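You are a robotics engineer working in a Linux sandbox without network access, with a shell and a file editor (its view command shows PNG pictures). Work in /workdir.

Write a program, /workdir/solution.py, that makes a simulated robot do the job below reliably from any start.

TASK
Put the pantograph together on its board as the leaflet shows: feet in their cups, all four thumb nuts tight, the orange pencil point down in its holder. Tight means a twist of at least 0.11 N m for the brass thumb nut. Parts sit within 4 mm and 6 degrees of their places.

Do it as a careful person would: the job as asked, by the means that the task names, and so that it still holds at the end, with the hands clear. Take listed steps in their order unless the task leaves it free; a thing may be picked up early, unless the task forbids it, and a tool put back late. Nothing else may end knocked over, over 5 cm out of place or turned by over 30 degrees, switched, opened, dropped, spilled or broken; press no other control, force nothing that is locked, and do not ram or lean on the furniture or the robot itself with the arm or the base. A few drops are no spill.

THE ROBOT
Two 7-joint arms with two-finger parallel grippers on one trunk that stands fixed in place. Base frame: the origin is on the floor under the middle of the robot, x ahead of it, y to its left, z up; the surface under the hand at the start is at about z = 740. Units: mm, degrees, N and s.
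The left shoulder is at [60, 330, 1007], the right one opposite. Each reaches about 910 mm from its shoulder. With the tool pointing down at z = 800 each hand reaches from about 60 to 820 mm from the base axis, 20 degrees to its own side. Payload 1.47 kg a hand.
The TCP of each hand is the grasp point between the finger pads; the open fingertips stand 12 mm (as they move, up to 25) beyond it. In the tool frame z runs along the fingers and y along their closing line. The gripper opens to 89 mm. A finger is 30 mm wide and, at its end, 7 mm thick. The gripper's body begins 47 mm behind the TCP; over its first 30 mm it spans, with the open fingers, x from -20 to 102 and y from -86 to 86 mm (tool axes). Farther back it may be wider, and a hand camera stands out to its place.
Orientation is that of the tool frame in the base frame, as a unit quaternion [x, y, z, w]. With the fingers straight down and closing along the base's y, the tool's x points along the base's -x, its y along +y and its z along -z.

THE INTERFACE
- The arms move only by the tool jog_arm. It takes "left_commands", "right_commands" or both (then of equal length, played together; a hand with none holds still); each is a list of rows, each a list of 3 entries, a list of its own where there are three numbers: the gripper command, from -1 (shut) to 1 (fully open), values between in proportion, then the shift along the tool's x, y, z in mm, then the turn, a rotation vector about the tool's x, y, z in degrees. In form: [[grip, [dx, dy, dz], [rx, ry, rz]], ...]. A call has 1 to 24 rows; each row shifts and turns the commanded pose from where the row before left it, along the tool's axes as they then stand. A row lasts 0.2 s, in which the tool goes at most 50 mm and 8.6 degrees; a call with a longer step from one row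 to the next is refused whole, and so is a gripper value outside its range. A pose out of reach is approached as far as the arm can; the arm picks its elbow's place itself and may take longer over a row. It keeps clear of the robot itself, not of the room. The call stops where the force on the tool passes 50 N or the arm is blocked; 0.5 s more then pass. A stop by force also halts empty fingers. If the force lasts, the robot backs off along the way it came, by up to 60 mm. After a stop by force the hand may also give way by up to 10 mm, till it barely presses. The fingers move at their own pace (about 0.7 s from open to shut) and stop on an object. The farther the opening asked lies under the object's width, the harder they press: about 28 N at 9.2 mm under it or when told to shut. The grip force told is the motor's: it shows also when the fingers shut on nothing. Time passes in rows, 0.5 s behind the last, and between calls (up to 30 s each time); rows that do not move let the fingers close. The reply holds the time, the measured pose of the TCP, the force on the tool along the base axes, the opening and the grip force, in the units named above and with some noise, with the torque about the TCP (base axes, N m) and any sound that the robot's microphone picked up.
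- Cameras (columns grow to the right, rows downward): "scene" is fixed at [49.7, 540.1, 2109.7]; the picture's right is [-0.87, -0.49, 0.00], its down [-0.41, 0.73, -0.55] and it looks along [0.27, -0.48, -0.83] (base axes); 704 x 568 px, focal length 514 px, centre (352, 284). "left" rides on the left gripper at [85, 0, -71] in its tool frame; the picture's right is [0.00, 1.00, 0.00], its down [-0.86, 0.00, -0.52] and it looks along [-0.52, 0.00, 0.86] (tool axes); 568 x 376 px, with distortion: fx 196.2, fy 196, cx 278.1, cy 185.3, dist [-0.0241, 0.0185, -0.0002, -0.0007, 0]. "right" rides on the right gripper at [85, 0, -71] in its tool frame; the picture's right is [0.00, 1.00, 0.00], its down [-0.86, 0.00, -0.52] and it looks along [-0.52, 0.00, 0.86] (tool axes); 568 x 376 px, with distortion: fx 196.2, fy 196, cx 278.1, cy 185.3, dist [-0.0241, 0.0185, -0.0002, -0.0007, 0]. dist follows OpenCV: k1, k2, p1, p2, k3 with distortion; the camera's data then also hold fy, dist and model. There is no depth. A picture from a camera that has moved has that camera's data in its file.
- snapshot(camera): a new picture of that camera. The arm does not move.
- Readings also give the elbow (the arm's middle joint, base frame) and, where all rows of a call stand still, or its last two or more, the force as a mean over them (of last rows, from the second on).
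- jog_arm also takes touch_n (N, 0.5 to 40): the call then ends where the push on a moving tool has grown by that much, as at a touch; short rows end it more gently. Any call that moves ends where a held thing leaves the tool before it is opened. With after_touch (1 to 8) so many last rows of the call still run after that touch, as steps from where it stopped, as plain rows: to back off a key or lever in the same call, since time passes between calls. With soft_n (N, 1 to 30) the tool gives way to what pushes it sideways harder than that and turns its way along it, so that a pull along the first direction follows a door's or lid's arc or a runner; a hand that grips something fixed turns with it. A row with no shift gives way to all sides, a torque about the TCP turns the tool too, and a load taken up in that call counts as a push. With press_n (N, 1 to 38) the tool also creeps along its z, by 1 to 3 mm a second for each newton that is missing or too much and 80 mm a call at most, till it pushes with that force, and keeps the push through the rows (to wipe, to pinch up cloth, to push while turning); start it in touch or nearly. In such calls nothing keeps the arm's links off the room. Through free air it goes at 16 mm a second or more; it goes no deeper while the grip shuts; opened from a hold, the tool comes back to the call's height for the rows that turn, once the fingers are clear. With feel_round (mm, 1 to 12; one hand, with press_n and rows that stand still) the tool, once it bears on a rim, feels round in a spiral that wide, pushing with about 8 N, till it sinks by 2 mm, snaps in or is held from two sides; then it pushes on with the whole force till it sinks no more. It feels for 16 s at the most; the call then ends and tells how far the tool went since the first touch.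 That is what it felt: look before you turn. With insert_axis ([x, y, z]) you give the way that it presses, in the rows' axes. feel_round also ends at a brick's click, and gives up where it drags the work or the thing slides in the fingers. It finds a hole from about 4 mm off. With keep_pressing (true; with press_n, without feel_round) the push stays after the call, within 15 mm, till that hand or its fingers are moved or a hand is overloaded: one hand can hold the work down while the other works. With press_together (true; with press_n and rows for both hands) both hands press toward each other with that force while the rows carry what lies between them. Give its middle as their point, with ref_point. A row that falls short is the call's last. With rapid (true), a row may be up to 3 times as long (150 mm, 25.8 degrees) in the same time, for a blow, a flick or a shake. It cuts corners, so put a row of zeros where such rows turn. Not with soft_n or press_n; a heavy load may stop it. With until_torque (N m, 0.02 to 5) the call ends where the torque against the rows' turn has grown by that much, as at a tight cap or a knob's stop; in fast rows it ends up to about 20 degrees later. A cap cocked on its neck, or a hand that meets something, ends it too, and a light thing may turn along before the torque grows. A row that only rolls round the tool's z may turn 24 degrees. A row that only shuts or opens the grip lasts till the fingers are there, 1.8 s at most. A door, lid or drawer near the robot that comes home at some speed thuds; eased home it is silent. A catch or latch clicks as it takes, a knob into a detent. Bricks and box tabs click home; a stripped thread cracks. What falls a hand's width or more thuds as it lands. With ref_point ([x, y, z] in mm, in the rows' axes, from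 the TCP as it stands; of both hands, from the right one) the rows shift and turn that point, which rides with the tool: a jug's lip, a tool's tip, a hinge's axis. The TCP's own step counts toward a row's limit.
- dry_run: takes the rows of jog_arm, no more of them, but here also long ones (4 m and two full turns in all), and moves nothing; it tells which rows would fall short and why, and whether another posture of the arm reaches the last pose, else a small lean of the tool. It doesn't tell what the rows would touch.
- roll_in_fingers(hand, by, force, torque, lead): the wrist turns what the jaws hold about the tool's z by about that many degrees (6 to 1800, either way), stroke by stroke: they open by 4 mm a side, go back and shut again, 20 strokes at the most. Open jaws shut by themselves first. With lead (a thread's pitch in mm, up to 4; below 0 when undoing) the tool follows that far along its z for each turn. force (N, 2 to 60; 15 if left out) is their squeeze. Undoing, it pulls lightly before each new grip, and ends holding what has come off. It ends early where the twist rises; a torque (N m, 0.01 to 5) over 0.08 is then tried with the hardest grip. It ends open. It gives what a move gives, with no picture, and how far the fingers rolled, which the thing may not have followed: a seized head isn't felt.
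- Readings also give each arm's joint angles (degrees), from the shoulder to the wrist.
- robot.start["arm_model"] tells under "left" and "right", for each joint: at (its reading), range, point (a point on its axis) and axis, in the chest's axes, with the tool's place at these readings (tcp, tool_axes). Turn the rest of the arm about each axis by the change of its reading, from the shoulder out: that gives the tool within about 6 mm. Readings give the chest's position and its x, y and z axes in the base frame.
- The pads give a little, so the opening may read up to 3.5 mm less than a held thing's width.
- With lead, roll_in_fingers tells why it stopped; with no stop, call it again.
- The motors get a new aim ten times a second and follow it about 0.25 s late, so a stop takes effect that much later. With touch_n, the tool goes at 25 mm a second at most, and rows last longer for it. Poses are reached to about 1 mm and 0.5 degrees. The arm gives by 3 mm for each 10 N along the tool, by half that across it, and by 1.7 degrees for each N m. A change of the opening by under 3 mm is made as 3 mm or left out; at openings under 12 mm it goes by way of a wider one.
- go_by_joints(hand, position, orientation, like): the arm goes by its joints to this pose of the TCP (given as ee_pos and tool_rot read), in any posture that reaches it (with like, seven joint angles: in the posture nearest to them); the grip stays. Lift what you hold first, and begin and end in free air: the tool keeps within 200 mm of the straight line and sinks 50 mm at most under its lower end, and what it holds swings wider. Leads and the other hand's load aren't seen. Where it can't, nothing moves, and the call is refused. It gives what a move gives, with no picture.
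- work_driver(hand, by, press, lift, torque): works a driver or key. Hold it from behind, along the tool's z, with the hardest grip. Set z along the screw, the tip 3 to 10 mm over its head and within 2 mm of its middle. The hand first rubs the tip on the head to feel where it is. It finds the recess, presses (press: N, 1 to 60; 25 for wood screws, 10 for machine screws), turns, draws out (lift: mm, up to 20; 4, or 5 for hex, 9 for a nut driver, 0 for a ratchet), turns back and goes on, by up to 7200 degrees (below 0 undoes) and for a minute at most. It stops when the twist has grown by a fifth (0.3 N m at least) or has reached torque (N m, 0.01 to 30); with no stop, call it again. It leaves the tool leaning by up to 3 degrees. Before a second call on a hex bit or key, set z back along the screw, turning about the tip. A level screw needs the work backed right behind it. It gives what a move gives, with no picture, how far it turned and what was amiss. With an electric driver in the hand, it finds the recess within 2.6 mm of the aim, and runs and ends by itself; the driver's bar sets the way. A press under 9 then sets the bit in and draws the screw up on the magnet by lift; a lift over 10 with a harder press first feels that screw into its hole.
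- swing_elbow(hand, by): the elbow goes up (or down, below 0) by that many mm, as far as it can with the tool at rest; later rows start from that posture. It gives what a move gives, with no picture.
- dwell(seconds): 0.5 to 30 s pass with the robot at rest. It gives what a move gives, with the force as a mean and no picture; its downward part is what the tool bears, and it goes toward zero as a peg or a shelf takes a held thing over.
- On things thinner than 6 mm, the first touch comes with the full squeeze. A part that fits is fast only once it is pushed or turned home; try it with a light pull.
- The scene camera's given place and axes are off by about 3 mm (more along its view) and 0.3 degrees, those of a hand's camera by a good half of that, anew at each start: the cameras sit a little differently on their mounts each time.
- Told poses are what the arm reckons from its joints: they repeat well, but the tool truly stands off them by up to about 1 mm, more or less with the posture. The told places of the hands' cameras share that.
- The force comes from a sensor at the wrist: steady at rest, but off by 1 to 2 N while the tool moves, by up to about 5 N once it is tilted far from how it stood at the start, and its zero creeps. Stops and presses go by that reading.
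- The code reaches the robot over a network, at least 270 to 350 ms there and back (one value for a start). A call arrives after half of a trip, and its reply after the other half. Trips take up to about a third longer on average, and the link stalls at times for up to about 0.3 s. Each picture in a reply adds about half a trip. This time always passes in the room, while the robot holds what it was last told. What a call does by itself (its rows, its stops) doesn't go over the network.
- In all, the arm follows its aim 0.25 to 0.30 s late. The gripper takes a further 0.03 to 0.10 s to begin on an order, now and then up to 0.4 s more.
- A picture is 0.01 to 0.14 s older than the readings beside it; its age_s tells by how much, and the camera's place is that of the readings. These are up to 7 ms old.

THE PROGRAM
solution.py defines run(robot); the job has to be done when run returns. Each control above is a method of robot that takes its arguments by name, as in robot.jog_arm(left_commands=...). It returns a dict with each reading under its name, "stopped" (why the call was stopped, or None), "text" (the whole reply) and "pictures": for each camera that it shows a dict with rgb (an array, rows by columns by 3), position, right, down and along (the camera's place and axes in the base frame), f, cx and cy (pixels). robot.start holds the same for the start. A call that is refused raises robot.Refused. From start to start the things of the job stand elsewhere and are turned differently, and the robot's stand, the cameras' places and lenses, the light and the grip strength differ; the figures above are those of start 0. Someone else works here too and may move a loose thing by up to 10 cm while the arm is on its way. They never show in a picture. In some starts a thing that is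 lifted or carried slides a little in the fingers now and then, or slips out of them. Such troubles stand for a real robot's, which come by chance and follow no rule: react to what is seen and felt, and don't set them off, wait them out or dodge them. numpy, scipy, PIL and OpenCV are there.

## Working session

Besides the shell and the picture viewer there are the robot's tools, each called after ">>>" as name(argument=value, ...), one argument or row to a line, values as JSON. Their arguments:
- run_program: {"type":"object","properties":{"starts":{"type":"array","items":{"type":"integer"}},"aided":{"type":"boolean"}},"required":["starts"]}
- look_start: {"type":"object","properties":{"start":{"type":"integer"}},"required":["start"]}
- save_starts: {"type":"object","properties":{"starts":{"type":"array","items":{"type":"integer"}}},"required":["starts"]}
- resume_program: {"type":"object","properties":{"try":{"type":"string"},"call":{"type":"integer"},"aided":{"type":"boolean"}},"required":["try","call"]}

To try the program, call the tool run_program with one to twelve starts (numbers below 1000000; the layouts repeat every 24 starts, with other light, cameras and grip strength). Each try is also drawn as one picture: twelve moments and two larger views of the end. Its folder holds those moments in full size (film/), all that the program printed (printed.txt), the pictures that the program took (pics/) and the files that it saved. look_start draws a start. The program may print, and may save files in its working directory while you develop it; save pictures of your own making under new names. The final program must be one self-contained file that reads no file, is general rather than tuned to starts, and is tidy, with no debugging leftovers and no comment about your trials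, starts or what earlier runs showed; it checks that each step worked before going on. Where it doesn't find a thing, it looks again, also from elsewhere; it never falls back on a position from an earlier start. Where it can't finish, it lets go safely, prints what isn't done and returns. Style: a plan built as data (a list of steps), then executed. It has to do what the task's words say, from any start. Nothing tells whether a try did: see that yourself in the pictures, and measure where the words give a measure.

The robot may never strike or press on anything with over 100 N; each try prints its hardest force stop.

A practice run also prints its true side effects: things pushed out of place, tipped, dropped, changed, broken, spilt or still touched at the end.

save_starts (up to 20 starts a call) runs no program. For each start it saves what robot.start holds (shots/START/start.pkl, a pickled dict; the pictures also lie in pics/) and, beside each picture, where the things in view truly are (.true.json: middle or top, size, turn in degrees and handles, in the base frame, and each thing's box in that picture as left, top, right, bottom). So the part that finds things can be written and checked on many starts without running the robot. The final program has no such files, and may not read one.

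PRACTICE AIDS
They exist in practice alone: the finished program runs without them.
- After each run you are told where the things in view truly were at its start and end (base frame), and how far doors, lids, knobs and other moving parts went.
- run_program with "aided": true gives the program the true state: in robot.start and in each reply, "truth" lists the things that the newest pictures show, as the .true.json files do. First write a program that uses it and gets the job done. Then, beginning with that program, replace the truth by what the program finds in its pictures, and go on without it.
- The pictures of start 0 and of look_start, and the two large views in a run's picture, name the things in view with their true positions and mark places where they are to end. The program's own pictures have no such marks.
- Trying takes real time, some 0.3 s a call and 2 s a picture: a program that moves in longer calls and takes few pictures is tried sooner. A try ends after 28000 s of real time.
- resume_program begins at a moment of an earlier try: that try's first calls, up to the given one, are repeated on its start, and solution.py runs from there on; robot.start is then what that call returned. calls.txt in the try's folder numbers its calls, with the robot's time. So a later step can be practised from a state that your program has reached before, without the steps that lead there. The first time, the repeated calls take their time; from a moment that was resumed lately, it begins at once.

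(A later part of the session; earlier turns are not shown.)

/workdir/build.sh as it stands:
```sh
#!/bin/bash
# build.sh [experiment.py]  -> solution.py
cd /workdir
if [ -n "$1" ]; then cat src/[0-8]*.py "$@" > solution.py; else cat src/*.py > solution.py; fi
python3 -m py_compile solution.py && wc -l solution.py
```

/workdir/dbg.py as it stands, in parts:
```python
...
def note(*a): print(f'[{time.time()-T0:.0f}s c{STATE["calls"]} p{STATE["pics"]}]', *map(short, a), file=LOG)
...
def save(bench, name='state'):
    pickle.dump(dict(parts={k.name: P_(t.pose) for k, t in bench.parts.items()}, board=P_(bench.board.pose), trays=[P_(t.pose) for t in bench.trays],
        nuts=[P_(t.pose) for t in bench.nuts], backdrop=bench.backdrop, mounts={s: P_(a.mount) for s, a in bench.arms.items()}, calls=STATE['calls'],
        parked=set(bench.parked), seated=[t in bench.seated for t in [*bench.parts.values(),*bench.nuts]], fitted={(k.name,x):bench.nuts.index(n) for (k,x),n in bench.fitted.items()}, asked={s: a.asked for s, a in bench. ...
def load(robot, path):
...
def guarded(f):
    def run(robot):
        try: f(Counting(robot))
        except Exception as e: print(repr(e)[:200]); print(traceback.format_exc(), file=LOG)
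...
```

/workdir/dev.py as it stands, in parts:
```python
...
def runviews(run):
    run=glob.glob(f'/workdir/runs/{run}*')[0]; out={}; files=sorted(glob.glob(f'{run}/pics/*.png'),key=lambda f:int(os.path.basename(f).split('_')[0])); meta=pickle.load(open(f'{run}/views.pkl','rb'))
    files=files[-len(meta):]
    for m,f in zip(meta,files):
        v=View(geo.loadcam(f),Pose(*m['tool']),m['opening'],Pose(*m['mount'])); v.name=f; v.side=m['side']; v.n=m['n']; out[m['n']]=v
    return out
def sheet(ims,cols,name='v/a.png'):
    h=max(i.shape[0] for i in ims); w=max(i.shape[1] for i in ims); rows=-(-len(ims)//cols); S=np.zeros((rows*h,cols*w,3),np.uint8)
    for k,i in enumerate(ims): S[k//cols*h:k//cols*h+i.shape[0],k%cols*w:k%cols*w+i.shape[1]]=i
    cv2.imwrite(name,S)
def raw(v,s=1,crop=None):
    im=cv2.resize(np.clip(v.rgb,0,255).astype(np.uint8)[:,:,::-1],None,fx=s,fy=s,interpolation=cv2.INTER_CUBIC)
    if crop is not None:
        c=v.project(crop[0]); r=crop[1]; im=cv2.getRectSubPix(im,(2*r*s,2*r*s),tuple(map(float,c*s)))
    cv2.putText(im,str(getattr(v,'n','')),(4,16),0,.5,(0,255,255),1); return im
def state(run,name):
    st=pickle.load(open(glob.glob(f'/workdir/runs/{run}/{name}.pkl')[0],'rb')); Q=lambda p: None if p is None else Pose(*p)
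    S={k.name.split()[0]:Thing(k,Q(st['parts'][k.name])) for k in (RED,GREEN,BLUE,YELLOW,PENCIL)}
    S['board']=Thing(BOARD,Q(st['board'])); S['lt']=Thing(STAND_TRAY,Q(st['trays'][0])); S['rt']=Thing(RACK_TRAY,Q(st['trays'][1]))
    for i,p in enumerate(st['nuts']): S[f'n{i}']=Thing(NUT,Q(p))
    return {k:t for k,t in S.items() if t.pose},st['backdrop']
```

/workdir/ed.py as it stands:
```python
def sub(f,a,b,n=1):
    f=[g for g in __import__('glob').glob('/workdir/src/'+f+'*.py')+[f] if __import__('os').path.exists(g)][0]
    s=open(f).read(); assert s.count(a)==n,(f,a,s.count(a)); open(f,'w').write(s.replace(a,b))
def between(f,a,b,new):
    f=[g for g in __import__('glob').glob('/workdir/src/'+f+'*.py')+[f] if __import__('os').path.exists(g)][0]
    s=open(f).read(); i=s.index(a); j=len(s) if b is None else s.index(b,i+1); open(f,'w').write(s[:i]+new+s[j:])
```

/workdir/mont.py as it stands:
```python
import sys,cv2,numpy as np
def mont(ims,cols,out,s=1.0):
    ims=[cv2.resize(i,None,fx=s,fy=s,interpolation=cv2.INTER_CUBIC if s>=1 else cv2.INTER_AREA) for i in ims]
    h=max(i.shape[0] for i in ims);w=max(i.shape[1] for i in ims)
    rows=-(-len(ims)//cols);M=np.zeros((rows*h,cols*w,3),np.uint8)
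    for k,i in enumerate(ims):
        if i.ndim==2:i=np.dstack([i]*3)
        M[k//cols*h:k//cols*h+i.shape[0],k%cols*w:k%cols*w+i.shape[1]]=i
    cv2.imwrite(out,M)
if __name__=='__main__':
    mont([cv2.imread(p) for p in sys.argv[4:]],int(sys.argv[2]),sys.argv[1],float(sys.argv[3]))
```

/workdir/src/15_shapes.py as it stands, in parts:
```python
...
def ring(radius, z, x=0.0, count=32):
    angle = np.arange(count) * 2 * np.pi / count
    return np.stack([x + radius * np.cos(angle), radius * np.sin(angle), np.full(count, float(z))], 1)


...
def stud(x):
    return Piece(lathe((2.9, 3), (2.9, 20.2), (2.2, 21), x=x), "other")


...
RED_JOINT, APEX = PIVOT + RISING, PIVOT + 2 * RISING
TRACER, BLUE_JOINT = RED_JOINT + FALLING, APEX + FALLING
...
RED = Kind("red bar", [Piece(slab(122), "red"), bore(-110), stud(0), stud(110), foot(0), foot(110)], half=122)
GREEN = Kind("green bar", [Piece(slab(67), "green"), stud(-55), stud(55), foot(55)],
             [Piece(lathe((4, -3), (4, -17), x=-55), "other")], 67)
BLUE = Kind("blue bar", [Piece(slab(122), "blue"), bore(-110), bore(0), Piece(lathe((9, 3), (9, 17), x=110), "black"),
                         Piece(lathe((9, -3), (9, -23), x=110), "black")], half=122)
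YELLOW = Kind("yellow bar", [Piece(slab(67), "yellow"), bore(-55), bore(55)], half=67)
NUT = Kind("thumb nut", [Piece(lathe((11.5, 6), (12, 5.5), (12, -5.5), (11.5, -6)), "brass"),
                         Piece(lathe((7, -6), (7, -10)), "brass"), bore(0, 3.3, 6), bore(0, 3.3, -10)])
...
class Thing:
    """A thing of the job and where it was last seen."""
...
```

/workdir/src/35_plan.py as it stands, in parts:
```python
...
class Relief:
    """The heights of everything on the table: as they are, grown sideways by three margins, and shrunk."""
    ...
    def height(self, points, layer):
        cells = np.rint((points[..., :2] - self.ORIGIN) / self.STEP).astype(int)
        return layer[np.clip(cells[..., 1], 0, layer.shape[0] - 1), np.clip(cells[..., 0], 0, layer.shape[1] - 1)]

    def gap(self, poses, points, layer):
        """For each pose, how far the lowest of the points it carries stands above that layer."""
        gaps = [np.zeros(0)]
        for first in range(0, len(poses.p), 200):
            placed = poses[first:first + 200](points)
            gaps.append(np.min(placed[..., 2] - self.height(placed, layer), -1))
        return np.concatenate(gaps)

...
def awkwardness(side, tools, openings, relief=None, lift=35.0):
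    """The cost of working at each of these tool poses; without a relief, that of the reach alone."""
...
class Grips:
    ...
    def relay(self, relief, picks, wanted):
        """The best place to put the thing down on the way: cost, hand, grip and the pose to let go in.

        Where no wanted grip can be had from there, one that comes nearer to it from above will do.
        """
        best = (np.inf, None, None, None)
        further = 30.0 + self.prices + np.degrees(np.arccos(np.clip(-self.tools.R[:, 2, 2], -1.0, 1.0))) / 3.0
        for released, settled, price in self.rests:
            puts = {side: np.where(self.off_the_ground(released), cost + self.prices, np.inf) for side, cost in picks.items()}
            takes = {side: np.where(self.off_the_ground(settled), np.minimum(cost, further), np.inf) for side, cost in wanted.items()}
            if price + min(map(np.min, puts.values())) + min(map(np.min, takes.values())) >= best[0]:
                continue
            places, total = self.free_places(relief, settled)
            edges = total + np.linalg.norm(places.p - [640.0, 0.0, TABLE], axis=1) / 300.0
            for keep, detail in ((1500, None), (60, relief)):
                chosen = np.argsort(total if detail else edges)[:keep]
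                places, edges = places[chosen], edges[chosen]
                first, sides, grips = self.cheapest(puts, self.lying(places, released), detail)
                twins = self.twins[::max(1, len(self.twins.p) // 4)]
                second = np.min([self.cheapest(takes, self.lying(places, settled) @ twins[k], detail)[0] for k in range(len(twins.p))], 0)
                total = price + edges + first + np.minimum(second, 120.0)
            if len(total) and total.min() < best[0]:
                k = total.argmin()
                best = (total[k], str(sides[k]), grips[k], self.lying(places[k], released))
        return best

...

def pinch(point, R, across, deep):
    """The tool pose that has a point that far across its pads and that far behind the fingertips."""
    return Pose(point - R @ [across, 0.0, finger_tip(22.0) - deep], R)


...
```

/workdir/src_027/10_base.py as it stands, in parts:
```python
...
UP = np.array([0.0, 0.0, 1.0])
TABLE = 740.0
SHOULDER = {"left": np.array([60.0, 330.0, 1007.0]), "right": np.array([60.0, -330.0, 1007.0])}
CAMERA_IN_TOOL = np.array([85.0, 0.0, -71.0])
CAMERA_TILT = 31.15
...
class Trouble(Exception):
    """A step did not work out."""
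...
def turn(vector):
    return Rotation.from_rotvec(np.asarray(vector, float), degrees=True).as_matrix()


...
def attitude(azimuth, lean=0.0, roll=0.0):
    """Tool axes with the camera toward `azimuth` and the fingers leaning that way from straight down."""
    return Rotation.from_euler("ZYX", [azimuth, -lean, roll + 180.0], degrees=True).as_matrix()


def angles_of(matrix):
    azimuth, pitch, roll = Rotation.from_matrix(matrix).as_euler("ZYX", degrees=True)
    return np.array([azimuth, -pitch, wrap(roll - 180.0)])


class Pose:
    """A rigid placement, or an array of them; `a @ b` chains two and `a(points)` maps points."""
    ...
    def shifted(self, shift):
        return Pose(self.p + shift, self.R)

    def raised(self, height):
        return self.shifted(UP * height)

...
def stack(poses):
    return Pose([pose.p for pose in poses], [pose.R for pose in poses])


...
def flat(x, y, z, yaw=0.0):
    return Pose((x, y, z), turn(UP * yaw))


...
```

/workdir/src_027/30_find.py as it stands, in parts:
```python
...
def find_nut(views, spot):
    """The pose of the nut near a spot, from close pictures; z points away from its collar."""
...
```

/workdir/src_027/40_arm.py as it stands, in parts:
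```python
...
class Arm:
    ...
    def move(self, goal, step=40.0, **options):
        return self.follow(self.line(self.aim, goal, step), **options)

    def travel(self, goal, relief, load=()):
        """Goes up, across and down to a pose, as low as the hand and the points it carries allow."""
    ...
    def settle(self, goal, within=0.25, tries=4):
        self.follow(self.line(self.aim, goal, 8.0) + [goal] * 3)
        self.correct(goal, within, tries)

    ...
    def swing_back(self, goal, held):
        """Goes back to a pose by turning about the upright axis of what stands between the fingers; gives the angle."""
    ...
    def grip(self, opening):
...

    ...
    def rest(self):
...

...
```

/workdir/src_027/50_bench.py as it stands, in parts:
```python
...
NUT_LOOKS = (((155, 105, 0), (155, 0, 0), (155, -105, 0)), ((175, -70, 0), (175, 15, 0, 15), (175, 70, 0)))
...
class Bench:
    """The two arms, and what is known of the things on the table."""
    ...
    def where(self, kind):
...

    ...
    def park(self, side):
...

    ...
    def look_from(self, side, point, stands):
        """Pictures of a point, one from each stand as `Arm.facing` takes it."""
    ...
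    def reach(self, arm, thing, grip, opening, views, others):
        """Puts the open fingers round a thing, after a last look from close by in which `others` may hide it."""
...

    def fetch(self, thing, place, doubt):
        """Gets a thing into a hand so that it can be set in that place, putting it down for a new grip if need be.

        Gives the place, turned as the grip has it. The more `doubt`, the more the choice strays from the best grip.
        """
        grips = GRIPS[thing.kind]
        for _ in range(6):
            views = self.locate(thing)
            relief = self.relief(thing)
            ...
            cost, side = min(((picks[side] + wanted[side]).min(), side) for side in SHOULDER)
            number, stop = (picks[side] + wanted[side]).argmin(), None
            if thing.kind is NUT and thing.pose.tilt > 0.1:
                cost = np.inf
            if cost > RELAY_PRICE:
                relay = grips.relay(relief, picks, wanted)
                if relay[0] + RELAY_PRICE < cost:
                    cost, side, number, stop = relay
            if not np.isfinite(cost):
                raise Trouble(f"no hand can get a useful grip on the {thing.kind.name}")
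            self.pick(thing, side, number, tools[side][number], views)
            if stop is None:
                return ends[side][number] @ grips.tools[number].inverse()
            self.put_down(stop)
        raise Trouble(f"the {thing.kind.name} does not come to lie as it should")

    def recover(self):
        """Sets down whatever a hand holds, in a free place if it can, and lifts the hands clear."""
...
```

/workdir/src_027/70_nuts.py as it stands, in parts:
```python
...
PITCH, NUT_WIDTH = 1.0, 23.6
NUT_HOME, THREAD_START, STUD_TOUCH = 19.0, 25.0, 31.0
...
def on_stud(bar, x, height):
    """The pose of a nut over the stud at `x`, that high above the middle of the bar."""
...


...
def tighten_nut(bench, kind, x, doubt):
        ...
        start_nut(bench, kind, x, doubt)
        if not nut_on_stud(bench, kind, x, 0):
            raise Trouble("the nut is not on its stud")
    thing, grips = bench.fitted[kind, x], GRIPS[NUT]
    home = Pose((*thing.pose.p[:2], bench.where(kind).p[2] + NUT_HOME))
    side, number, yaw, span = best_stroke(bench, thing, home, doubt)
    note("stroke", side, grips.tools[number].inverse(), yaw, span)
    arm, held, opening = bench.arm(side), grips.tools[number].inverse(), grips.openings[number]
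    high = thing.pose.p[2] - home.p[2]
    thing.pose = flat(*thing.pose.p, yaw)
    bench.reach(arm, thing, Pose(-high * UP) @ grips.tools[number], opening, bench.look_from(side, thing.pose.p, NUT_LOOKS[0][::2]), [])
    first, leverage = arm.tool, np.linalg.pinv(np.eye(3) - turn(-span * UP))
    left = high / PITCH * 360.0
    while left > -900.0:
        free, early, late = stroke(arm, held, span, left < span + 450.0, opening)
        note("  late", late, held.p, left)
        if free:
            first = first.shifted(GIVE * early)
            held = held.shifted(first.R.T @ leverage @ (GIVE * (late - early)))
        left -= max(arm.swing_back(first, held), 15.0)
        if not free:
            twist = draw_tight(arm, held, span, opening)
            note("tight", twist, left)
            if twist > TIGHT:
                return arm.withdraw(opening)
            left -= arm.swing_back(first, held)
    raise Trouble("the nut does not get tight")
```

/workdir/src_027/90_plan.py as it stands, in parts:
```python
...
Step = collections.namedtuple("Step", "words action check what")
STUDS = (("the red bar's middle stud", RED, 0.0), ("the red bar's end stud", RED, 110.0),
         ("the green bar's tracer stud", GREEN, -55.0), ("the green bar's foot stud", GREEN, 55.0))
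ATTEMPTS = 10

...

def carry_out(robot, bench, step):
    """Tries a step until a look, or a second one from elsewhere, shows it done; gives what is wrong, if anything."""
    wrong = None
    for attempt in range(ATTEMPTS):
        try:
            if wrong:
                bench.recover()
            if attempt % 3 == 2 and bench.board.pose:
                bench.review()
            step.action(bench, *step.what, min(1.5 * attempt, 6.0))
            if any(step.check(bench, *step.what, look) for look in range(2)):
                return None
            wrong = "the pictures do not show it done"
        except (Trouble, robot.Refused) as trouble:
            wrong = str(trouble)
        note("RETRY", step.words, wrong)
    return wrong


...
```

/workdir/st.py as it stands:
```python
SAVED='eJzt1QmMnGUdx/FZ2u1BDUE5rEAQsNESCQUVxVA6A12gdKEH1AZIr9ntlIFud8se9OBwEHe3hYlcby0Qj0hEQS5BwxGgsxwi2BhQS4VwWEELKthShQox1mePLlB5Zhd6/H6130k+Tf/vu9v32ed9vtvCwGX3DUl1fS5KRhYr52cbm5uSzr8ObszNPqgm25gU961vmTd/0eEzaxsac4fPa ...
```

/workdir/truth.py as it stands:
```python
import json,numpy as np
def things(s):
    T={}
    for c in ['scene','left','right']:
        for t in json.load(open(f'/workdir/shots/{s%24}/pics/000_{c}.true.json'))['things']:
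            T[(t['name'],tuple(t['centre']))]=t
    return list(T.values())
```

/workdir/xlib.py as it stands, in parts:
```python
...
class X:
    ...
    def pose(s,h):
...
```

View /workdir/v/a.png

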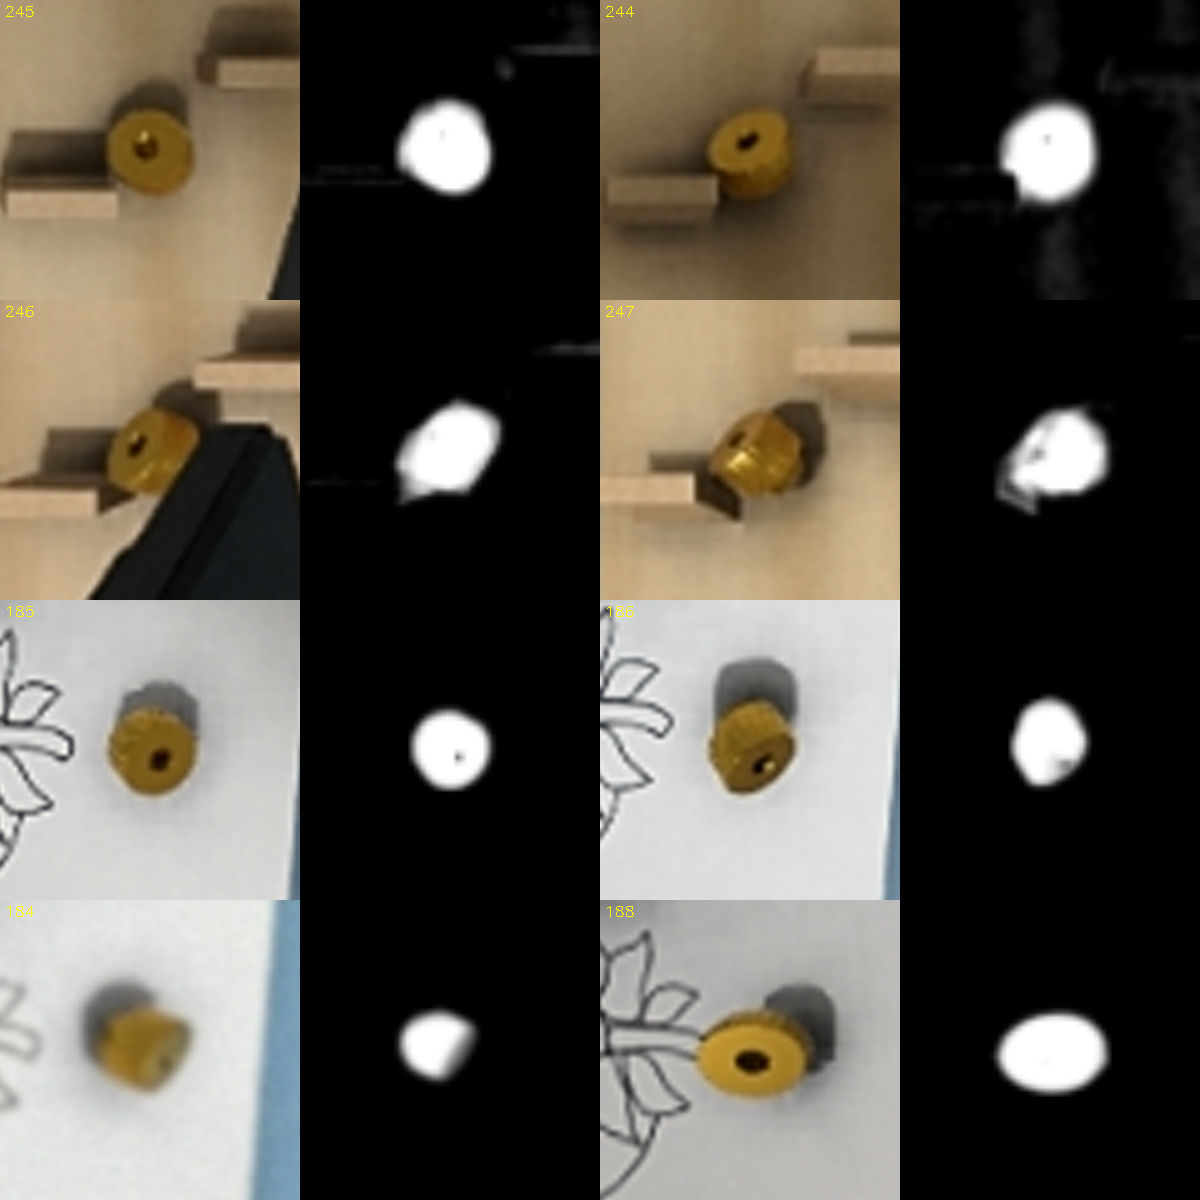

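```bash
cd /workdir && cat > e_tmp.py <<'E'
from ed import *
sub('50','''    def fetch(self, thing, place, doubt):''','''    def coax(self, thing, doubt):
        """Drags a thing toward more open ground, with an edge of the shut fingertips on its top."""
        relief, body, shifts = self.relief(thing), thing.pose(thing.kind.corners), ring(28.0, 0.0, count=12)
        top = body[body[:, 2] > body[:, 2].max() - 1.0].mean(0)
        around = top + shifts[:, None] + np.vstack([shifts / 2.0, shifts])
        costs = np.clip(relief.height(around, relief.top) - body[:, 2].min(), 0.0, 12.0).mean(1)
        costs += np.linalg.norm(top + shifts - MIDDLE, axis=1) / 30.0 + doubt * self.chance.random(len(shifts)) / 2.0
        costs += 20.0 * (relief.gap(stack([thing.pose.shifted(shift) for shift in shifts]), thing.kind.points, relief.top) < -8.0)
        shift = shifts[costs.argmin()]
        tools = stack([pinch(top + 2.0 * UP, attitude(way, lean), -math.copysign(15.0, lean), 0.0)
                       for way in range(0, 360, 20) for lean in (-20, 20, 35, 50)])
        costs = {side: awkwardness(side, tools, 0.0, relief) + awkwardness(side, tools.shifted(shift), 0.0, relief) for side in SHOULDER}
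        side = min(costs, key=lambda side: costs[side].min())
        if not np.isfinite(costs[side].min()):
            raise Trouble(f"no hand can get at the {thing.kind.name}")
        arm, tool = self.arm(side), tools[costs[side].argmin()]
        arm.grip(0.0)
        arm.travel(tool.raised(20.0), relief)
        arm.settle(tool.raised(4.0), 0.5, 1)
        arm.move(tool.raised(body[:, 2].mean() - top[2] - 2.0), 1.5, touch_n=2.5)
        note("coax", top, shift, side, tool, arm.tool, arm.force)
        arm.move(arm.aim.shifted(shift), 3.0, touch_n=6.0)
        note("coax", arm.tool, arm.force)
        arm.move(arm.aim.raised(30.0), 10.0)

    def fetch(self, thing, place, doubt):''')
sub('50','''            if not np.isfinite(cost):
                raise Trouble(f"no hand can get a useful grip on the {thing.kind.name}")
''','''            if not np.isfinite(min(map(np.min, wanted.values()))):
                raise Trouble(f"no hand can bring the {thing.kind.name} to its place")
            if not np.isfinite(cost):
                self.coax(thing, doubt)
                continue
''')
sub('35','np.linalg.norm(places.p - [640.0, 0.0, TABLE], axis=1)','np.linalg.norm(places.p - MIDDLE, axis=1)')
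sub('10','''CAMERA_IN_TOOL =''','''MIDDLE = np.array([640.0, 0.0, TABLE])
CAMERA_IN_TOOL =''')
sub('70','''    high = thing.pose.p[2] - home.p[2]
    thing.pose = flat(*thing.pose.p, yaw)
    bench.reach(arm, thing, Pose(-high * UP) @ grips.tools[number], opening, bench.look_from(side, thing.pose.p, NUT_LOOKS[0][::2]), [])
    first, leverage = arm.tool, np.linalg.pinv(np.eye(3) - turn(-span * UP))
    left = high / PITCH * 360.0
''','''    high = thing.pose.p[2] - home.p[2]
    thing.pose = flat(*thing.pose.p, yaw)
    bench.reach(arm, thing, grips.tools[number], opening, bench.look_from(side, thing.pose.p, NUT_LOOKS[0][::2]), [])
    first, leverage = arm.tool.raised(-high), np.linalg.pinv(np.eye(3) - turn(-span * UP))
    left = high / PITCH * 360.0
''')
sub('70','''        left -= max(arm.swing_back(first, held), 15.0)
''','''        start = first.raised(max(left - span * free, 0.0) * PITCH / 360.0)
        left -= max(arm.swing_back(start, held), 15.0)
''')
sub('70','left -= arm.swing_back(first, held)','left -= arm.swing_back(start, held)')
between('90','ATTEMPTS = 10','def carry_out','''ATTEMPTS = 14
FIRST_STEP = Step("find the board and the parts", Bench.survey, Bench.surveyed, ())


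def assembly_steps(board):
    """The leaflet's steps. The farthest nut comes last, when the frame is stiff enough for a leaning hand."""
    steps = [Step(f"set the {kind.name} in its place", seat_bar, bar_seated, (kind,)) for kind in (RED, GREEN, BLUE, YELLOW)]
    for words, _, *stud in sorted(STUDS, key=lambda stud: min(np.linalg.norm(board(stud[1]) - at) for at in SHOULDER.values())):
        steps += [Step(f"set a nut on {words}", start_nut, nut_on_stud, stud),
                  Step(f"tighten the nut on {words}", tighten_nut, nut_down, stud)]
    return steps + [Step("set the pencil in its holder", seat_pencil, pencil_seated, ())]


''')
between('90','STUDS = ','ATTEMPTS = 14','''STUDS = (("the red bar's middle stud", RED_JOINT, RED, 0.0), ("the red bar's end stud", APEX, RED, 110.0),
         ("the green bar's tracer stud", TRACER, GREEN, -55.0), ("the green bar's foot stud", BLUE_JOINT, GREEN, 55.0))
''')
between('90','def run(robot):',None,'''def assemble(robot, bench):
    """Makes the plan and works through it; gives the report."""
    wrong = carry_out(robot, bench, FIRST_STEP)
    if wrong:
        return f"Could not {FIRST_STEP.words}: {wrong}. Nothing is put together."
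    plan = assembly_steps(bench.board.pose)
    for number, step in enumerate(plan):
        wrong = carry_out(robot, bench, step)
        if wrong:
            return f"Could not {step.words}: {wrong}. Not done: " + "; ".join(later.words for later in plan[number:]) + "."
    return "The pantograph is put together."


def run(robot):
    bench = Bench(robot)
    print(assemble(robot, bench))
    try:
        bench.recover()
        for side in SHOULDER:
            bench.park(side)
    except (Trouble, robot.Refused) as trouble:
        print(f"The hands are not at rest: {trouble}.")
''')
E
python3 e_tmp.py
cat > plan.sh <<'E'
#!/bin/bash
# plan.sh "python list of step numbers" [resume]: dev build that runs those steps of the plan, saving the state after each
cd /workdir
cat > x9.py <<PY

@guarded
def run(robot):
    bench = load(robot, SAVED) if "$2" else Bench(robot)
    plan = [FIRST_STEP]
    for n in $1:
        if n and len(plan) == 1: plan += assembly_steps(bench.board.pose)
        wrong = carry_out(robot, bench, plan[n]); note('STEP', n, plan[n].words, wrong, STATE['clock'])
        if wrong: print(n, wrong); break
        bench.arms['left'].rest(); save(bench, f's{n}')
    bench.recover()
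    for side in SHOULDER: bench.park(side)
PY
if [ -n "$2" ]; then ./build.sh src/90_plan.py dbg.py st.py x9.py; else ./build.sh src/90_plan.py dbg.py x9.py; fi
E
cat st.sh; cat src/90_plan.py | head -30; ./st.sh 027_start16 s10; grep -n "STEP 1[01]" runs/027_start16/log.txt
```

```text
#!/bin/bash
# st.sh runprefix name -> st.py with SAVED state; prints the call number
python3 - "$1" "$2" <<'PY'
import sys,glob,zlib,base64,pickle
f=glob.glob(f'/workdir/runs/{sys.argv[1]}*/{sys.argv[2]}.pkl')[0]; b=open(f,'rb').read()
open('/workdir/st.py','w').write('\nSAVED=%r\n'%base64.b64encode(zlib.compress(b)).decode()); print(f,'calls',pickle.loads(b)['calls'])
PY


# ---------------------------------------------------------------- the plan

Step = collections.namedtuple("Step", "words action check what")
STUDS = (("the red bar's middle stud", RED_JOINT, RED, 0.0), ("the red bar's end stud", APEX, RED, 110.0),
         ("the green bar's tracer stud", TRACER, GREEN, -55.0), ("the green bar's foot stud", BLUE_JOINT, GREEN, 55.0))
ATTEMPTS = 14
FIRST_STEP = Step("find the board and the parts", Bench.survey, Bench.surveyed, ())


def assembly_steps(board):
    """The leaflet's steps. The farthest nut comes last, when the frame is stiff enough for a leaning hand."""
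    steps = [Step(f"set the {kind.name} in its place", seat_bar, bar_seated, (kind,)) for kind in (RED, GREEN, BLUE, YELLOW)]
    for words, _, *stud in sorted(STUDS, key=lambda stud: min(np.linalg.norm(board(stud[1]) - at) for at in SHOULDER.values())):
        steps += [Step(f"set a nut on {words}", start_nut, nut_on_stud, stud),
                  Step(f"tighten the nut on {words}", tighten_nut, nut_down, stud)]
    return steps + [Step("set the pencil in its holder", seat_pencil, pencil_seated, ())]


def carry_out(robot, bench, step):
    """Tries a step until a look, or a second one from elsewhere, shows it done; gives what is wrong, if anything."""
    wrong = None
    for attempt in range(ATTEMPTS):
        try:
            if wrong:
                bench.recover()
            if attempt % 3 == 2 and bench.board.pose:
                bench.review()
            step.action(bench, *step.what, min(1.5 * attempt, 6.0))
/workdir/runs/027_start16/s10.pkl calls 1314
458:[5176s c1313 p227] STEP 10 tighten the nut on the green bar's tracer stud None 2583.80
585:[6004s c1672 p335] STEP 11 set a nut on the green bar's foot stud no hand can get a useful grip on the thumb nut 3251.80
```

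```bash
cd /workdir && ./st.sh 027_start16 s4 && sed -n 370,376p runs/027_start16/calls.txt | cut -c1-150 && cat > x10.py <<'E'

@guarded
def run(robot):
    bench = load(robot, SAVED)
    thing = min(bench.nuts, key=lambda n: np.linalg.norm(n.pose.p - [660,-235,760]))
    thing.pose = Pose([672,-178,762.])
    bench.parked = {'right'}
    bench.arms['left'].move(bench.arms['left'].aim.raised(40))
    bench.fetch(thing, on_stud(bench.where(RED), 0.0, THREAD_START), 0.0)
    note('done', thing.pose)
    bench.recover()
E
./build.sh src/90_plan.py dbg.py st.py x10.py
```

```text
/workdir/runs/027_start16/s4.pkl calls 340
370 656.2 s dwell
371 656.5 s snapshot
372 658.6 s jog_arm
373 660.1 s jog_arm
374 662.2 s jog_arm
375 663.6 s jog_arm
376 666.7 s jog_arm
1943 solution.py
```

>>> resume_program(
  try="027_start16",
  call=372,
)

```text
start 16: the program ran to its end; ended at 886 s after 109 calls; force stops 0; side effects: none; picture: runs/028_start16/film.png
truly, at the start (base frame, mm): pantograph board middle [714.0, 118.0, 760.0], turned -94.0 degrees; red pantograph bar middle [694.0, 440.0, 768.0], turned 3.0 degrees; green pantograph bar middle [697.0, 380.0, 768.0], turned 3.0 degrees; blue pantograph bar middle [704.0, -137.0, 770.0], turned 12.0 degrees; yellow pantograph bar middle [735.0, -210.0, 773.0], turned 0.0 degrees; jumbo pencil middle [701.0, 501.0, 801.0], turned -87.0 degrees; brass thumb nut middle [706.0, -328.0, 748.0], turned -87.0 degrees; brass thumb nut middle [608.0, -223.0, 757.0], turned 71.0 degrees; brass thumb nut middle [661.0, -234.0, 757.0], turned 174.0 degrees; brass thumb nut middle [844.0, -329.0, 748.0], turned -83.0 degrees; upper bar board middle [735.0, -210.0, 755.0], turned -90.0 degrees
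truly, at the end (base frame, mm): pantograph board middle [714.0, 118.0, 760.0], turned -94.0 degrees; red pantograph bar middle [741.0, 209.0, 771.0], turned -46.0 degrees; green pantograph bar middle [693.0, 101.0, 771.0], turned -46.0 degrees; blue pantograph bar middle [731.0, 62.0, 772.0], turned -142.0 degrees; yellow pantograph bar middle [698.0, 175.0, 775.0], turned 38.0 degrees; jumbo pencil middle [701.0, 501.0, 801.0], turned -87.0 degrees; brass thumb nut middle [706.0, -328.0, 748.0], turned -87.0 degrees; brass thumb nut middle [608.0, -223.0, 757.0], turned 71.0 degrees; brass thumb nut middle [677.0, -171.0, 761.0], turned 139.0 degrees; brass thumb nut middle [844.0, -329.0, 748.0], turned -83.0 degrees; upper bar board middle [735.0, -210.0, 755.0], turned -90.0 degrees; lower bar board middle [694.0, 440.0, 765.0], turned -87.0 degrees; pantograph leaflet middle [1043.0, 113.0, 873.0], turned -94.0 degrees
Trouble('the thumb nut does not come to lie as it should')
```

```bash
cd /workdir && grep -v "  fit" runs/028_start16/log.txt | cut -c1-230 | head -60
```

```text
[676s c0 p2] STOP left stopped in row 6 (left hand): the held thing left the tool; the comman
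[676s c0 p2] STOP right stopped in row 6 (left hand): the held thing left the tool; the comman
[704s c13 p5] nut_spots (. . .) -> ([ 673. -178.  755.])
[704s c13 p5] find_nut (. . .) [ 673. -178.  755.] -> <[ 672.3 -178.6  762.1] y0.4 t37.0>
[704s c13 p5] locate thumb nut -> (. . .)
[705s c13 p5] relay -> (inf None None None)
[718s c18 p5] coax [ 668.31 -182.29  773.41] [14.   24.25  0.  ] right <[ 671.1 -177.5  804.1] y60.0 t160.0> <[ 671.  -177.5  799.9] y60.2 t160.2> [-0.6  0.2  0.2]
[722s c19 p5] coax <[ 678.6 -163.   799.6] y60.2 t160.2> [-0.5  0.4  0.1]
[741s c30 p8] nut_spots (. . .) -> ([ 679. -169.  755.])
[742s c30 p8] find_nut (. . .) [ 679. -169.  755.] -> <[ 678.5 -169.7  761.5] y-43.1 t92.5>
[742s c30 p8] locate thumb nut -> (. . .)
[742s c30 p8] relay -> (inf None None None)
[756s c35 p8] coax [ 677.1  -171.29  773.22] [24.25 14.    0.  ] right <[ 681.3 -167.7  803.9] y40.0 t160.0> <[ 682.3 -167.5  799.8] y39.9 t160.1> [-0.3  0.1  0.3]
[760s c36 p8] coax <[ 705.8 -153.3  800.6] y40.0 t160.1> [-0.5 -0.1 -0.4]
[780s c47 p11] nut_spots (. . .) -> ([ 679. -169.  755.] [ 661. -166.  755.])
[780s c47 p11] find_nut (. . .) [ 679. -169.  755.] -> <[ 678.4 -169.7  761.6] y-44.0 t92.3>
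[780s c47 p11] locate thumb nut -> (. . .)
[781s c47 p11] relay -> (inf None None None)
[797s c52 p11] coax [ 677.48 -170.82  773.25] [24.25 14.    0.  ] right <[ 681.7 -167.3  803.9] y40.0 t160.0> <[ 682.4 -166.6  799.6] y40.2 t160.1> [-0.6  0.1  0.6]
[803s c53 p11] coax <[ 706.3 -152.9  799.7] y40.1 t160.0> [-0.4  0.3  0. ]
[823s c64 p14] nut_spots (. . .) -> ([ 676. -169.  755.])
[824s c64 p14] find_nut (. . .) [ 676. -169.  755.] -> <[ 677.  -168.5  762.3] y-43.8 t92.1>
[824s c64 p14] locate thumb nut -> (. . .)
[824s c64 p14] relay -> (inf None None None)
[841s c69 p14] coax [ 676.08 -169.59  773.93] [24.25 14.    0.  ] right <[ 680.3 -166.   804.6] y40.0 t160.0> <[ 681.  -166.3  799.6] y40.2 t160.0> [-0.3  0.2  0.4]
[845s c70 p14] coax <[ 705.1 -152.4  800.3] y40.2 t160.0> [-0.3  0.1 -0.2]
[864s c83 p17] nut_spots (. . .) -> ([ 676. -169.  755.])
[864s c83 p17] find_nut (. . .) [ 676. -169.  755.] -> <[ 678.2 -169.9  762.2] y-44.6 t92.2>
[864s c83 p17] locate thumb nut -> (. . .)
[865s c83 p17] relay -> (inf None None None)
[879s c88 p17] coax [ 677.24 -170.98  773.85] [24.25 14.    0.  ] right <[ 681.5 -167.4  804.6] y40.0 t160.0> <[ 682.1 -167.4  799.6] y39.8 t160.0> [-0.3  0.2 -0.1]
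[883s c89 p17] coax <[ 706.4 -153.7  800. ] y39.8 t160.0> [-0.2  0.2 -0.2]
[903s c102 p20] nut_spots (. . .) -> ([ 676. -172.  755.])
[903s c102 p20] find_nut (. . .) [ 676. -172.  755.] -> <[ 677.7 -170.6  762.1] y-43.1 t91.6>
[903s c102 p20] locate thumb nut -> (. . .)
[904s c102 p20] relay -> (inf None None None)
[921s c107 p20] coax [ 676.66 -171.77  773.67] [24.25 14.    0.  ] right <[ 680.9 -168.2  804.4] y40.0 t160.0> <[ 681.7 -167.9  799.7] y39.8 t160.0> [-0.2  0.2  0.2]
[926s c108 p20] coax <[ 706.  -154.4  800.1] y40.0 t160.0> [-0.4  0.2 -0.1]
Traceback (most recent call last):
  File "solution.py", line 1928, in run
    try: f(Counting(robot))
         ~^^^^^^^^^^^^^^^^^
  File "solution.py", line 1941, in run
    bench.fetch(thing, on_stud(bench.where(RED), 0.0, THREAD_START), 0.0)
    ~~~~~~~~~~~^^^^^^^^^^^^^^^^^^^^^^^^^^^^^^^^^^^^^^^^^^^^^^^^^^^^^^^^^^
  File "solution.py", line 1494, in fetch
    raise Trouble(f"the {thing.kind.name} does not come to lie as it should")
<run_path>.Trouble: the thumb nut does not come to lie as it should
```

```bash
cd /workdir && cat > e_tmp.py <<'E'
from ed import *
between('50','    def coax(self','    def fetch(self','''    def coax(self, thing, doubt):
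        """Pushes a thing that no hand can grip toward more open ground, with the shut fingertips."""
        relief = self.relief()
        side, start, shift = best_push(thing, relief, self.relief(thing), (1.0 + doubt) * self.chance.random(24))
        arm = self.arm(side)
        arm.grip(0.0)
        arm.travel(start.raised(30.0), relief)
        arm.settle(start.raised(20.0), 0.5, 1)
        arm.move(start, 3.0, touch_n=3.0)
        note("coax", shift, side, start, arm.tool, arm.force)
        arm.move(arm.aim.shifted(shift), 3.0, touch_n=3.0)
        note("coax", arm.tool, arm.force)
        arm.move(arm.aim.shifted(30.0 * UP - 0.1 * shift), 10.0)
        thing.pose = thing.pose.shifted(shift / 2.0)

''')
sub('35','''def pinch(point''','''def best_push(thing, with_it, without_it, whims):
    """A hand, its pose behind a thing and the shift that takes the thing into the open; `whims` prices each way."""
    body, ways = thing.pose(thing.kind.corners), ring(1.0, 0.0, count=len(whims))
    middle, ground = body.mean(0), body[:, 2].min()
    paths, around = body + 18.0 * ways[:, None], middle + 40.0 * ways[:, None] + np.vstack([12.0 * ways, 28.0 * ways])
    prices = whims + 30.0 * np.mean(without_it.height(paths, without_it.top) > paths[..., 2] + 2.0, 1)
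    prices += np.clip(without_it.height(around, without_it.top) - ground, 0.0, 12.0).mean(1)
    prices += np.linalg.norm(middle + 40.0 * ways - MIDDLE, axis=1) / 30.0
    hands = stack([pinch(np.zeros(3), attitude(azimuth, lean), -15.0 * np.sign(lean), 0.0)
                   for azimuth in range(0, 360, 20) for lean in (-20, 0, 20, 35, 50)])
    best = (np.inf,)
    for side, (way, price), behind in itertools.product(SHOULDER, zip(ways, prices), (20.0, 26.0, 34.0)):
        if price < best[0]:
            starts, shift = hands.shifted(middle - behind * way), (behind + 22.0) * way
            costs = price + behind / 10.0 + awkwardness(side, starts, 0.0, with_it)
            costs += sum(awkwardness(side, starts.shifted(share * shift), 0.0, without_it) for share in (0.5, 1.0)) / 2.0
            if costs.min() < best[0]:
                best = (costs.min(), side, starts[costs.argmin()], shift)
    if len(best) == 1:
        raise Trouble(f"no hand can get at the {thing.kind.name}")
    return best[1:]


def pinch(point''')
E
python3 e_tmp.py; cat > t21.py <<'E'
from dev import *
S,bd=state('027_start16','s4')
V=runviews('028_start16')
for vs,spot in (([3,4,5],[673,-178,755.]),([6,7,8],[679,-169,755.])):
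    pose=find_nut([V[n] for n in vs],np.array(spot)); th=Thing(NUT,pose)
    rest=[t for k,t in S.items() if np.linalg.norm(t.pose.p-[660,-235,760])>15]
    t=time.time()
    for k in range(3):
        side,start,shift=best_push(th,Relief(rest+[th],bd),Relief(rest,bd),np.random.rand(24))
        print(side,start.p,angles_of(start.R),shift,time.time()-t)
sheet([raw(V[n],4,(np.array([675,-172,760.]),60)) for n in range(3,9)],3)
E
python3 t21.py
```

```text
right [ 659.13 -207.69  788.66] [100. -20.   0.] [24.   41.57  0.  ] 0.7207837104797363
right [ 659.13 -207.69  788.66] [100. -20.   0.] [24.   41.57  0.  ] 1.4480743408203125
right [ 659.13 -207.69  788.66] [100. -20.   0.] [24.   41.57  0.  ] 2.0525104999542236
right [ 663.53 -191.96  790.36] [-20.  20.   0.] [33.94 33.94  0.  ] 0.5630190372467041
right [ 663.53 -191.96  790.36] [-20.  20.   0.] [33.94 33.94  0.  ] 1.2376182079315186
right [ 663.53 -191.96  790.36] [-20.  20.   0.] [33.94 33.94  0.  ] 1.8162872791290283
```

View /workdir/v/a.png

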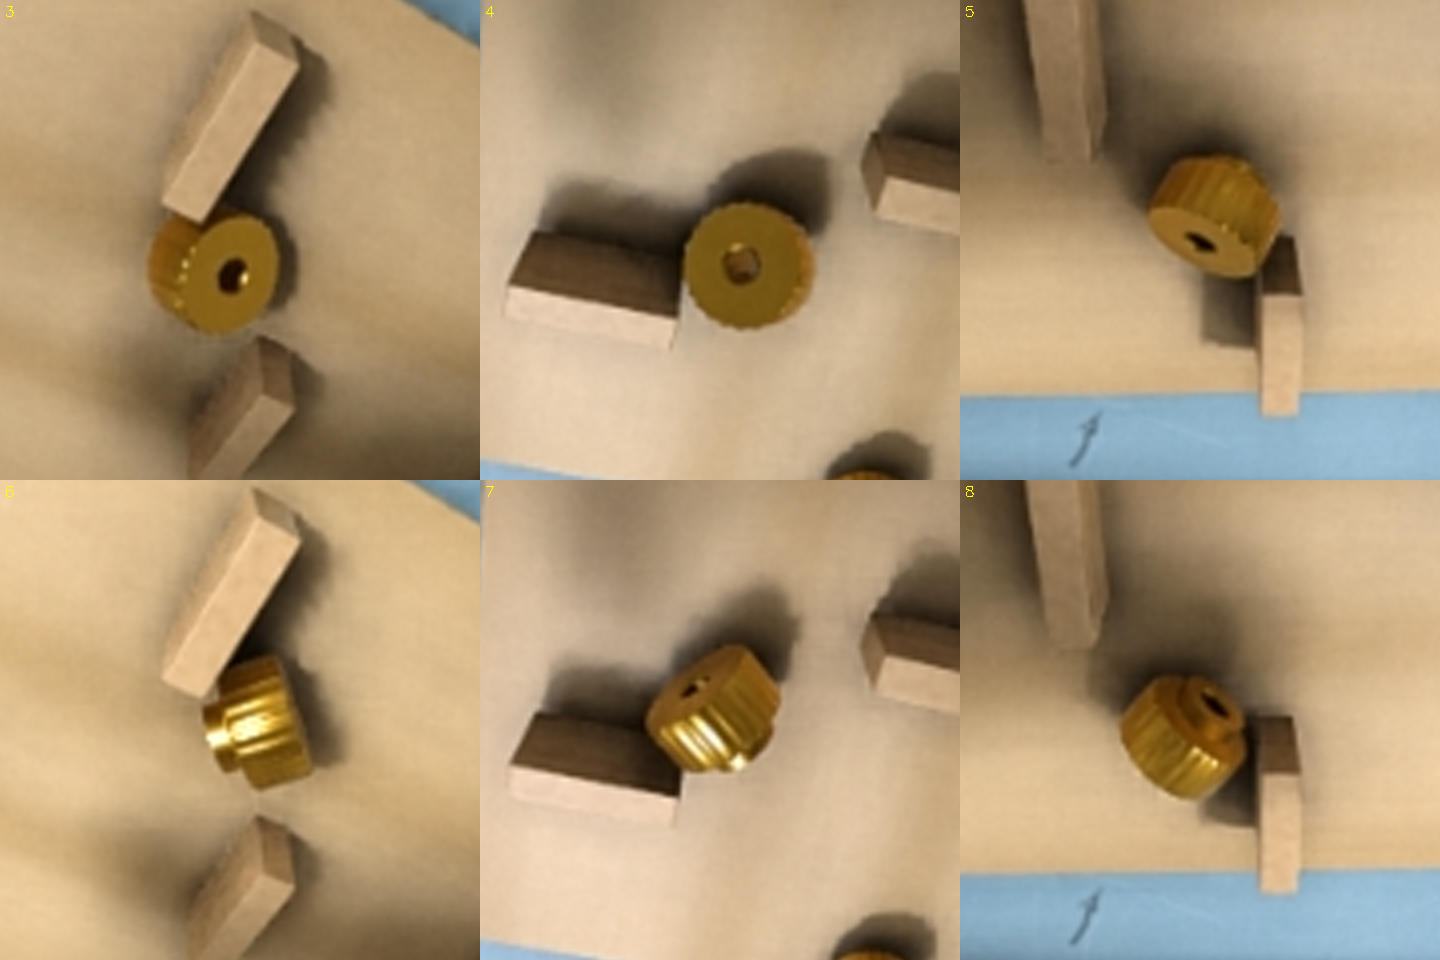

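```bash
cd /workdir && ./build.sh src/90_plan.py dbg.py st.py x10.py
```

```text
1956 solution.py
```

>>> resume_program(
  try="027_start16",
  call=372,
)

```text
start 16: the program ran to its end; ended at 685 s after 13 calls; force stops 0; side effects: none; picture: runs/029_start16/film.png
truly, at the start (base frame, mm): pantograph board middle [714.0, 118.0, 760.0], turned -94.0 degrees; red pantograph bar middle [694.0, 440.0, 768.0], turned 3.0 degrees; green pantograph bar middle [697.0, 380.0, 768.0], turned 3.0 degrees; blue pantograph bar middle [704.0, -137.0, 770.0], turned 12.0 degrees; yellow pantograph bar middle [735.0, -210.0, 773.0], turned 0.0 degrees; jumbo pencil middle [701.0, 501.0, 801.0], turned -87.0 degrees; brass thumb nut middle [706.0, -328.0, 748.0], turned -87.0 degrees; brass thumb nut middle [608.0, -223.0, 757.0], turned 71.0 degrees; brass thumb nut middle [661.0, -234.0, 757.0], turned 174.0 degrees; brass thumb nut middle [844.0, -329.0, 748.0], turned -83.0 degrees; upper bar board middle [735.0, -210.0, 755.0], turned -90.0 degrees
truly, at the end (base frame, mm): pantograph board middle [714.0, 118.0, 760.0], turned -94.0 degrees; red pantograph bar middle [741.0, 208.0, 771.0], turned -46.0 degrees; green pantograph bar middle [693.0, 101.0, 771.0], turned -46.0 degrees; blue pantograph bar middle [731.0, 62.0, 772.0], turned -142.0 degrees; yellow pantograph bar middle [698.0, 174.0, 775.0], turned 38.0 degrees; jumbo pencil middle [701.0, 501.0, 801.0], turned -87.0 degrees; brass thumb nut middle [706.0, -328.0, 748.0], turned -87.0 degrees; brass thumb nut middle [608.0, -223.0, 757.0], turned 71.0 degrees; brass thumb nut middle [720.0, 219.0, 780.0], turned -102.0 degrees; brass thumb nut middle [844.0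, -329.0, 748.0], turned -83.0 degrees; upper bar board middle [735.0, -210.0, 755.0], turned -90.0 degrees; lower bar board middle [694.0, 440.0, 765.0], turned -87.0 degrees
Trouble('the thumb nut is not to be found')
```

```bash
cd /workdir && grep -v "  fit" runs/029_start16/log.txt | cut -c1-230 | head -60
```

```text
[29s c13 p5] nut_spots (. . .) -> ()
[29s c13 p5] locate TROUBLE the thumb nut is not to be found
Traceback (most recent call last):
  File "solution.py", line 1941, in run
    try: f(Counting(robot))
         ~^^^^^^^^^^^^^^^^^
  File "solution.py", line 1954, in run
    bench.fetch(thing, on_stud(bench.where(RED), 0.0, THREAD_START), 0.0)
    ~~~~~~~~~~~^^^^^^^^^^^^^^^^^^^^^^^^^^^^^^^^^^^^^^^^^^^^^^^^^^^^^^^^^^
  File "solution.py", line 1482, in fetch
    views = self.locate(thing)
  File "solution.py", line 1879, in g
    try: r = f(*a, **k)
             ~^^^^^^^^^
  File "solution.py", line 1400, in locate
    raise Trouble(f"the {thing.kind.name} is not to be found")
<run_path>.Trouble: the thumb nut is not to be found
```

```bash
cd /workdir; for r in 028 029; do wc -l runs/${r}_start16/calls.txt; sed -n 370,376p runs/${r}_start16/calls.txt; head -3 runs/${r}_start16/joints.txt | cut -c1-200; done
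```

```text
481 runs/028_start16/calls.txt
370 656.2 s dwell
371 656.5 s snapshot
372 658.6 s jog_arm
373 660.2 s jog_arm
374 663.8 s jog_arm
375 666.4 s jog_arm
376 667.5 s jog_arm
0 l [ 669. -114.  819.] [ 5. 45.  0.] J [ 46.  52.  -7.  77. -56.  32.  92.] E [ 246.  145. 1148.] P [580.  63.  35. -95.] w 0.0 F [-0.2 -0.1 -0.6] [-0.01 -0.07  0.01]
0 r [ 549. -489.  940.] [-18.   5.  -0.] J [ -2.   7. -16. 115.   2.  54.  -2.] E [ 143. -348. 1292.] P [451.  -0.  53.   0.] w 88.4 F [-0.3  0.3  0.1] [-0.05 -0.06  0.  ]
1 l [ 669. -114.  859.] [ 5. 45. -0.] J [ 46.  47.  -6.  78. -54.  34.  89.] E [ 239.  154. 1167.] P [576.  60.  36. -91.] w 88.8 F [ 0.1  0.4 -0.7] [-0.05 -0.03 -0.03]
385 runs/029_start16/calls.txt
370 656.2 s dwell
371 656.5 s snapshot
372 661.2 s jog_arm
373 662.8 s jog_arm
374 665.3 s jog_arm
375 666.9 s jog_arm
376 668.0 s jog_arm
0 l [715. 212. 837.] [59. 45.  0.] J [ 36.  45. -19.  85. -41.  53. 108.] E [ 267.  201. 1177.] P [ 561.   54.   59. -114.] w 23.6 F [-0.2 -0.1 -1.2] [ 0.06 -0.04 -0.02]
0 r [ 549. -489.  940.] [-18.   5.  -0.] J [ -2.   7. -16. 115.   2.  54.  -2.] E [ 143. -348. 1292.] P [451.  -0.  53.   0.] w 88.4 F [-0.6  0.2 -0.2] [-0.03 -0.1   0.  ]
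1 l [714. 212. 877.] [59. 45.  0.] J [ 36.  42. -19.  85. -40.  56. 106.] E [ 257.  207. 1193.] P [ 560.   53.   62. -111.] w 88.4 F [-0.3 -0.1 -0.8] [ 0.07 -0.05 -0.01]
```

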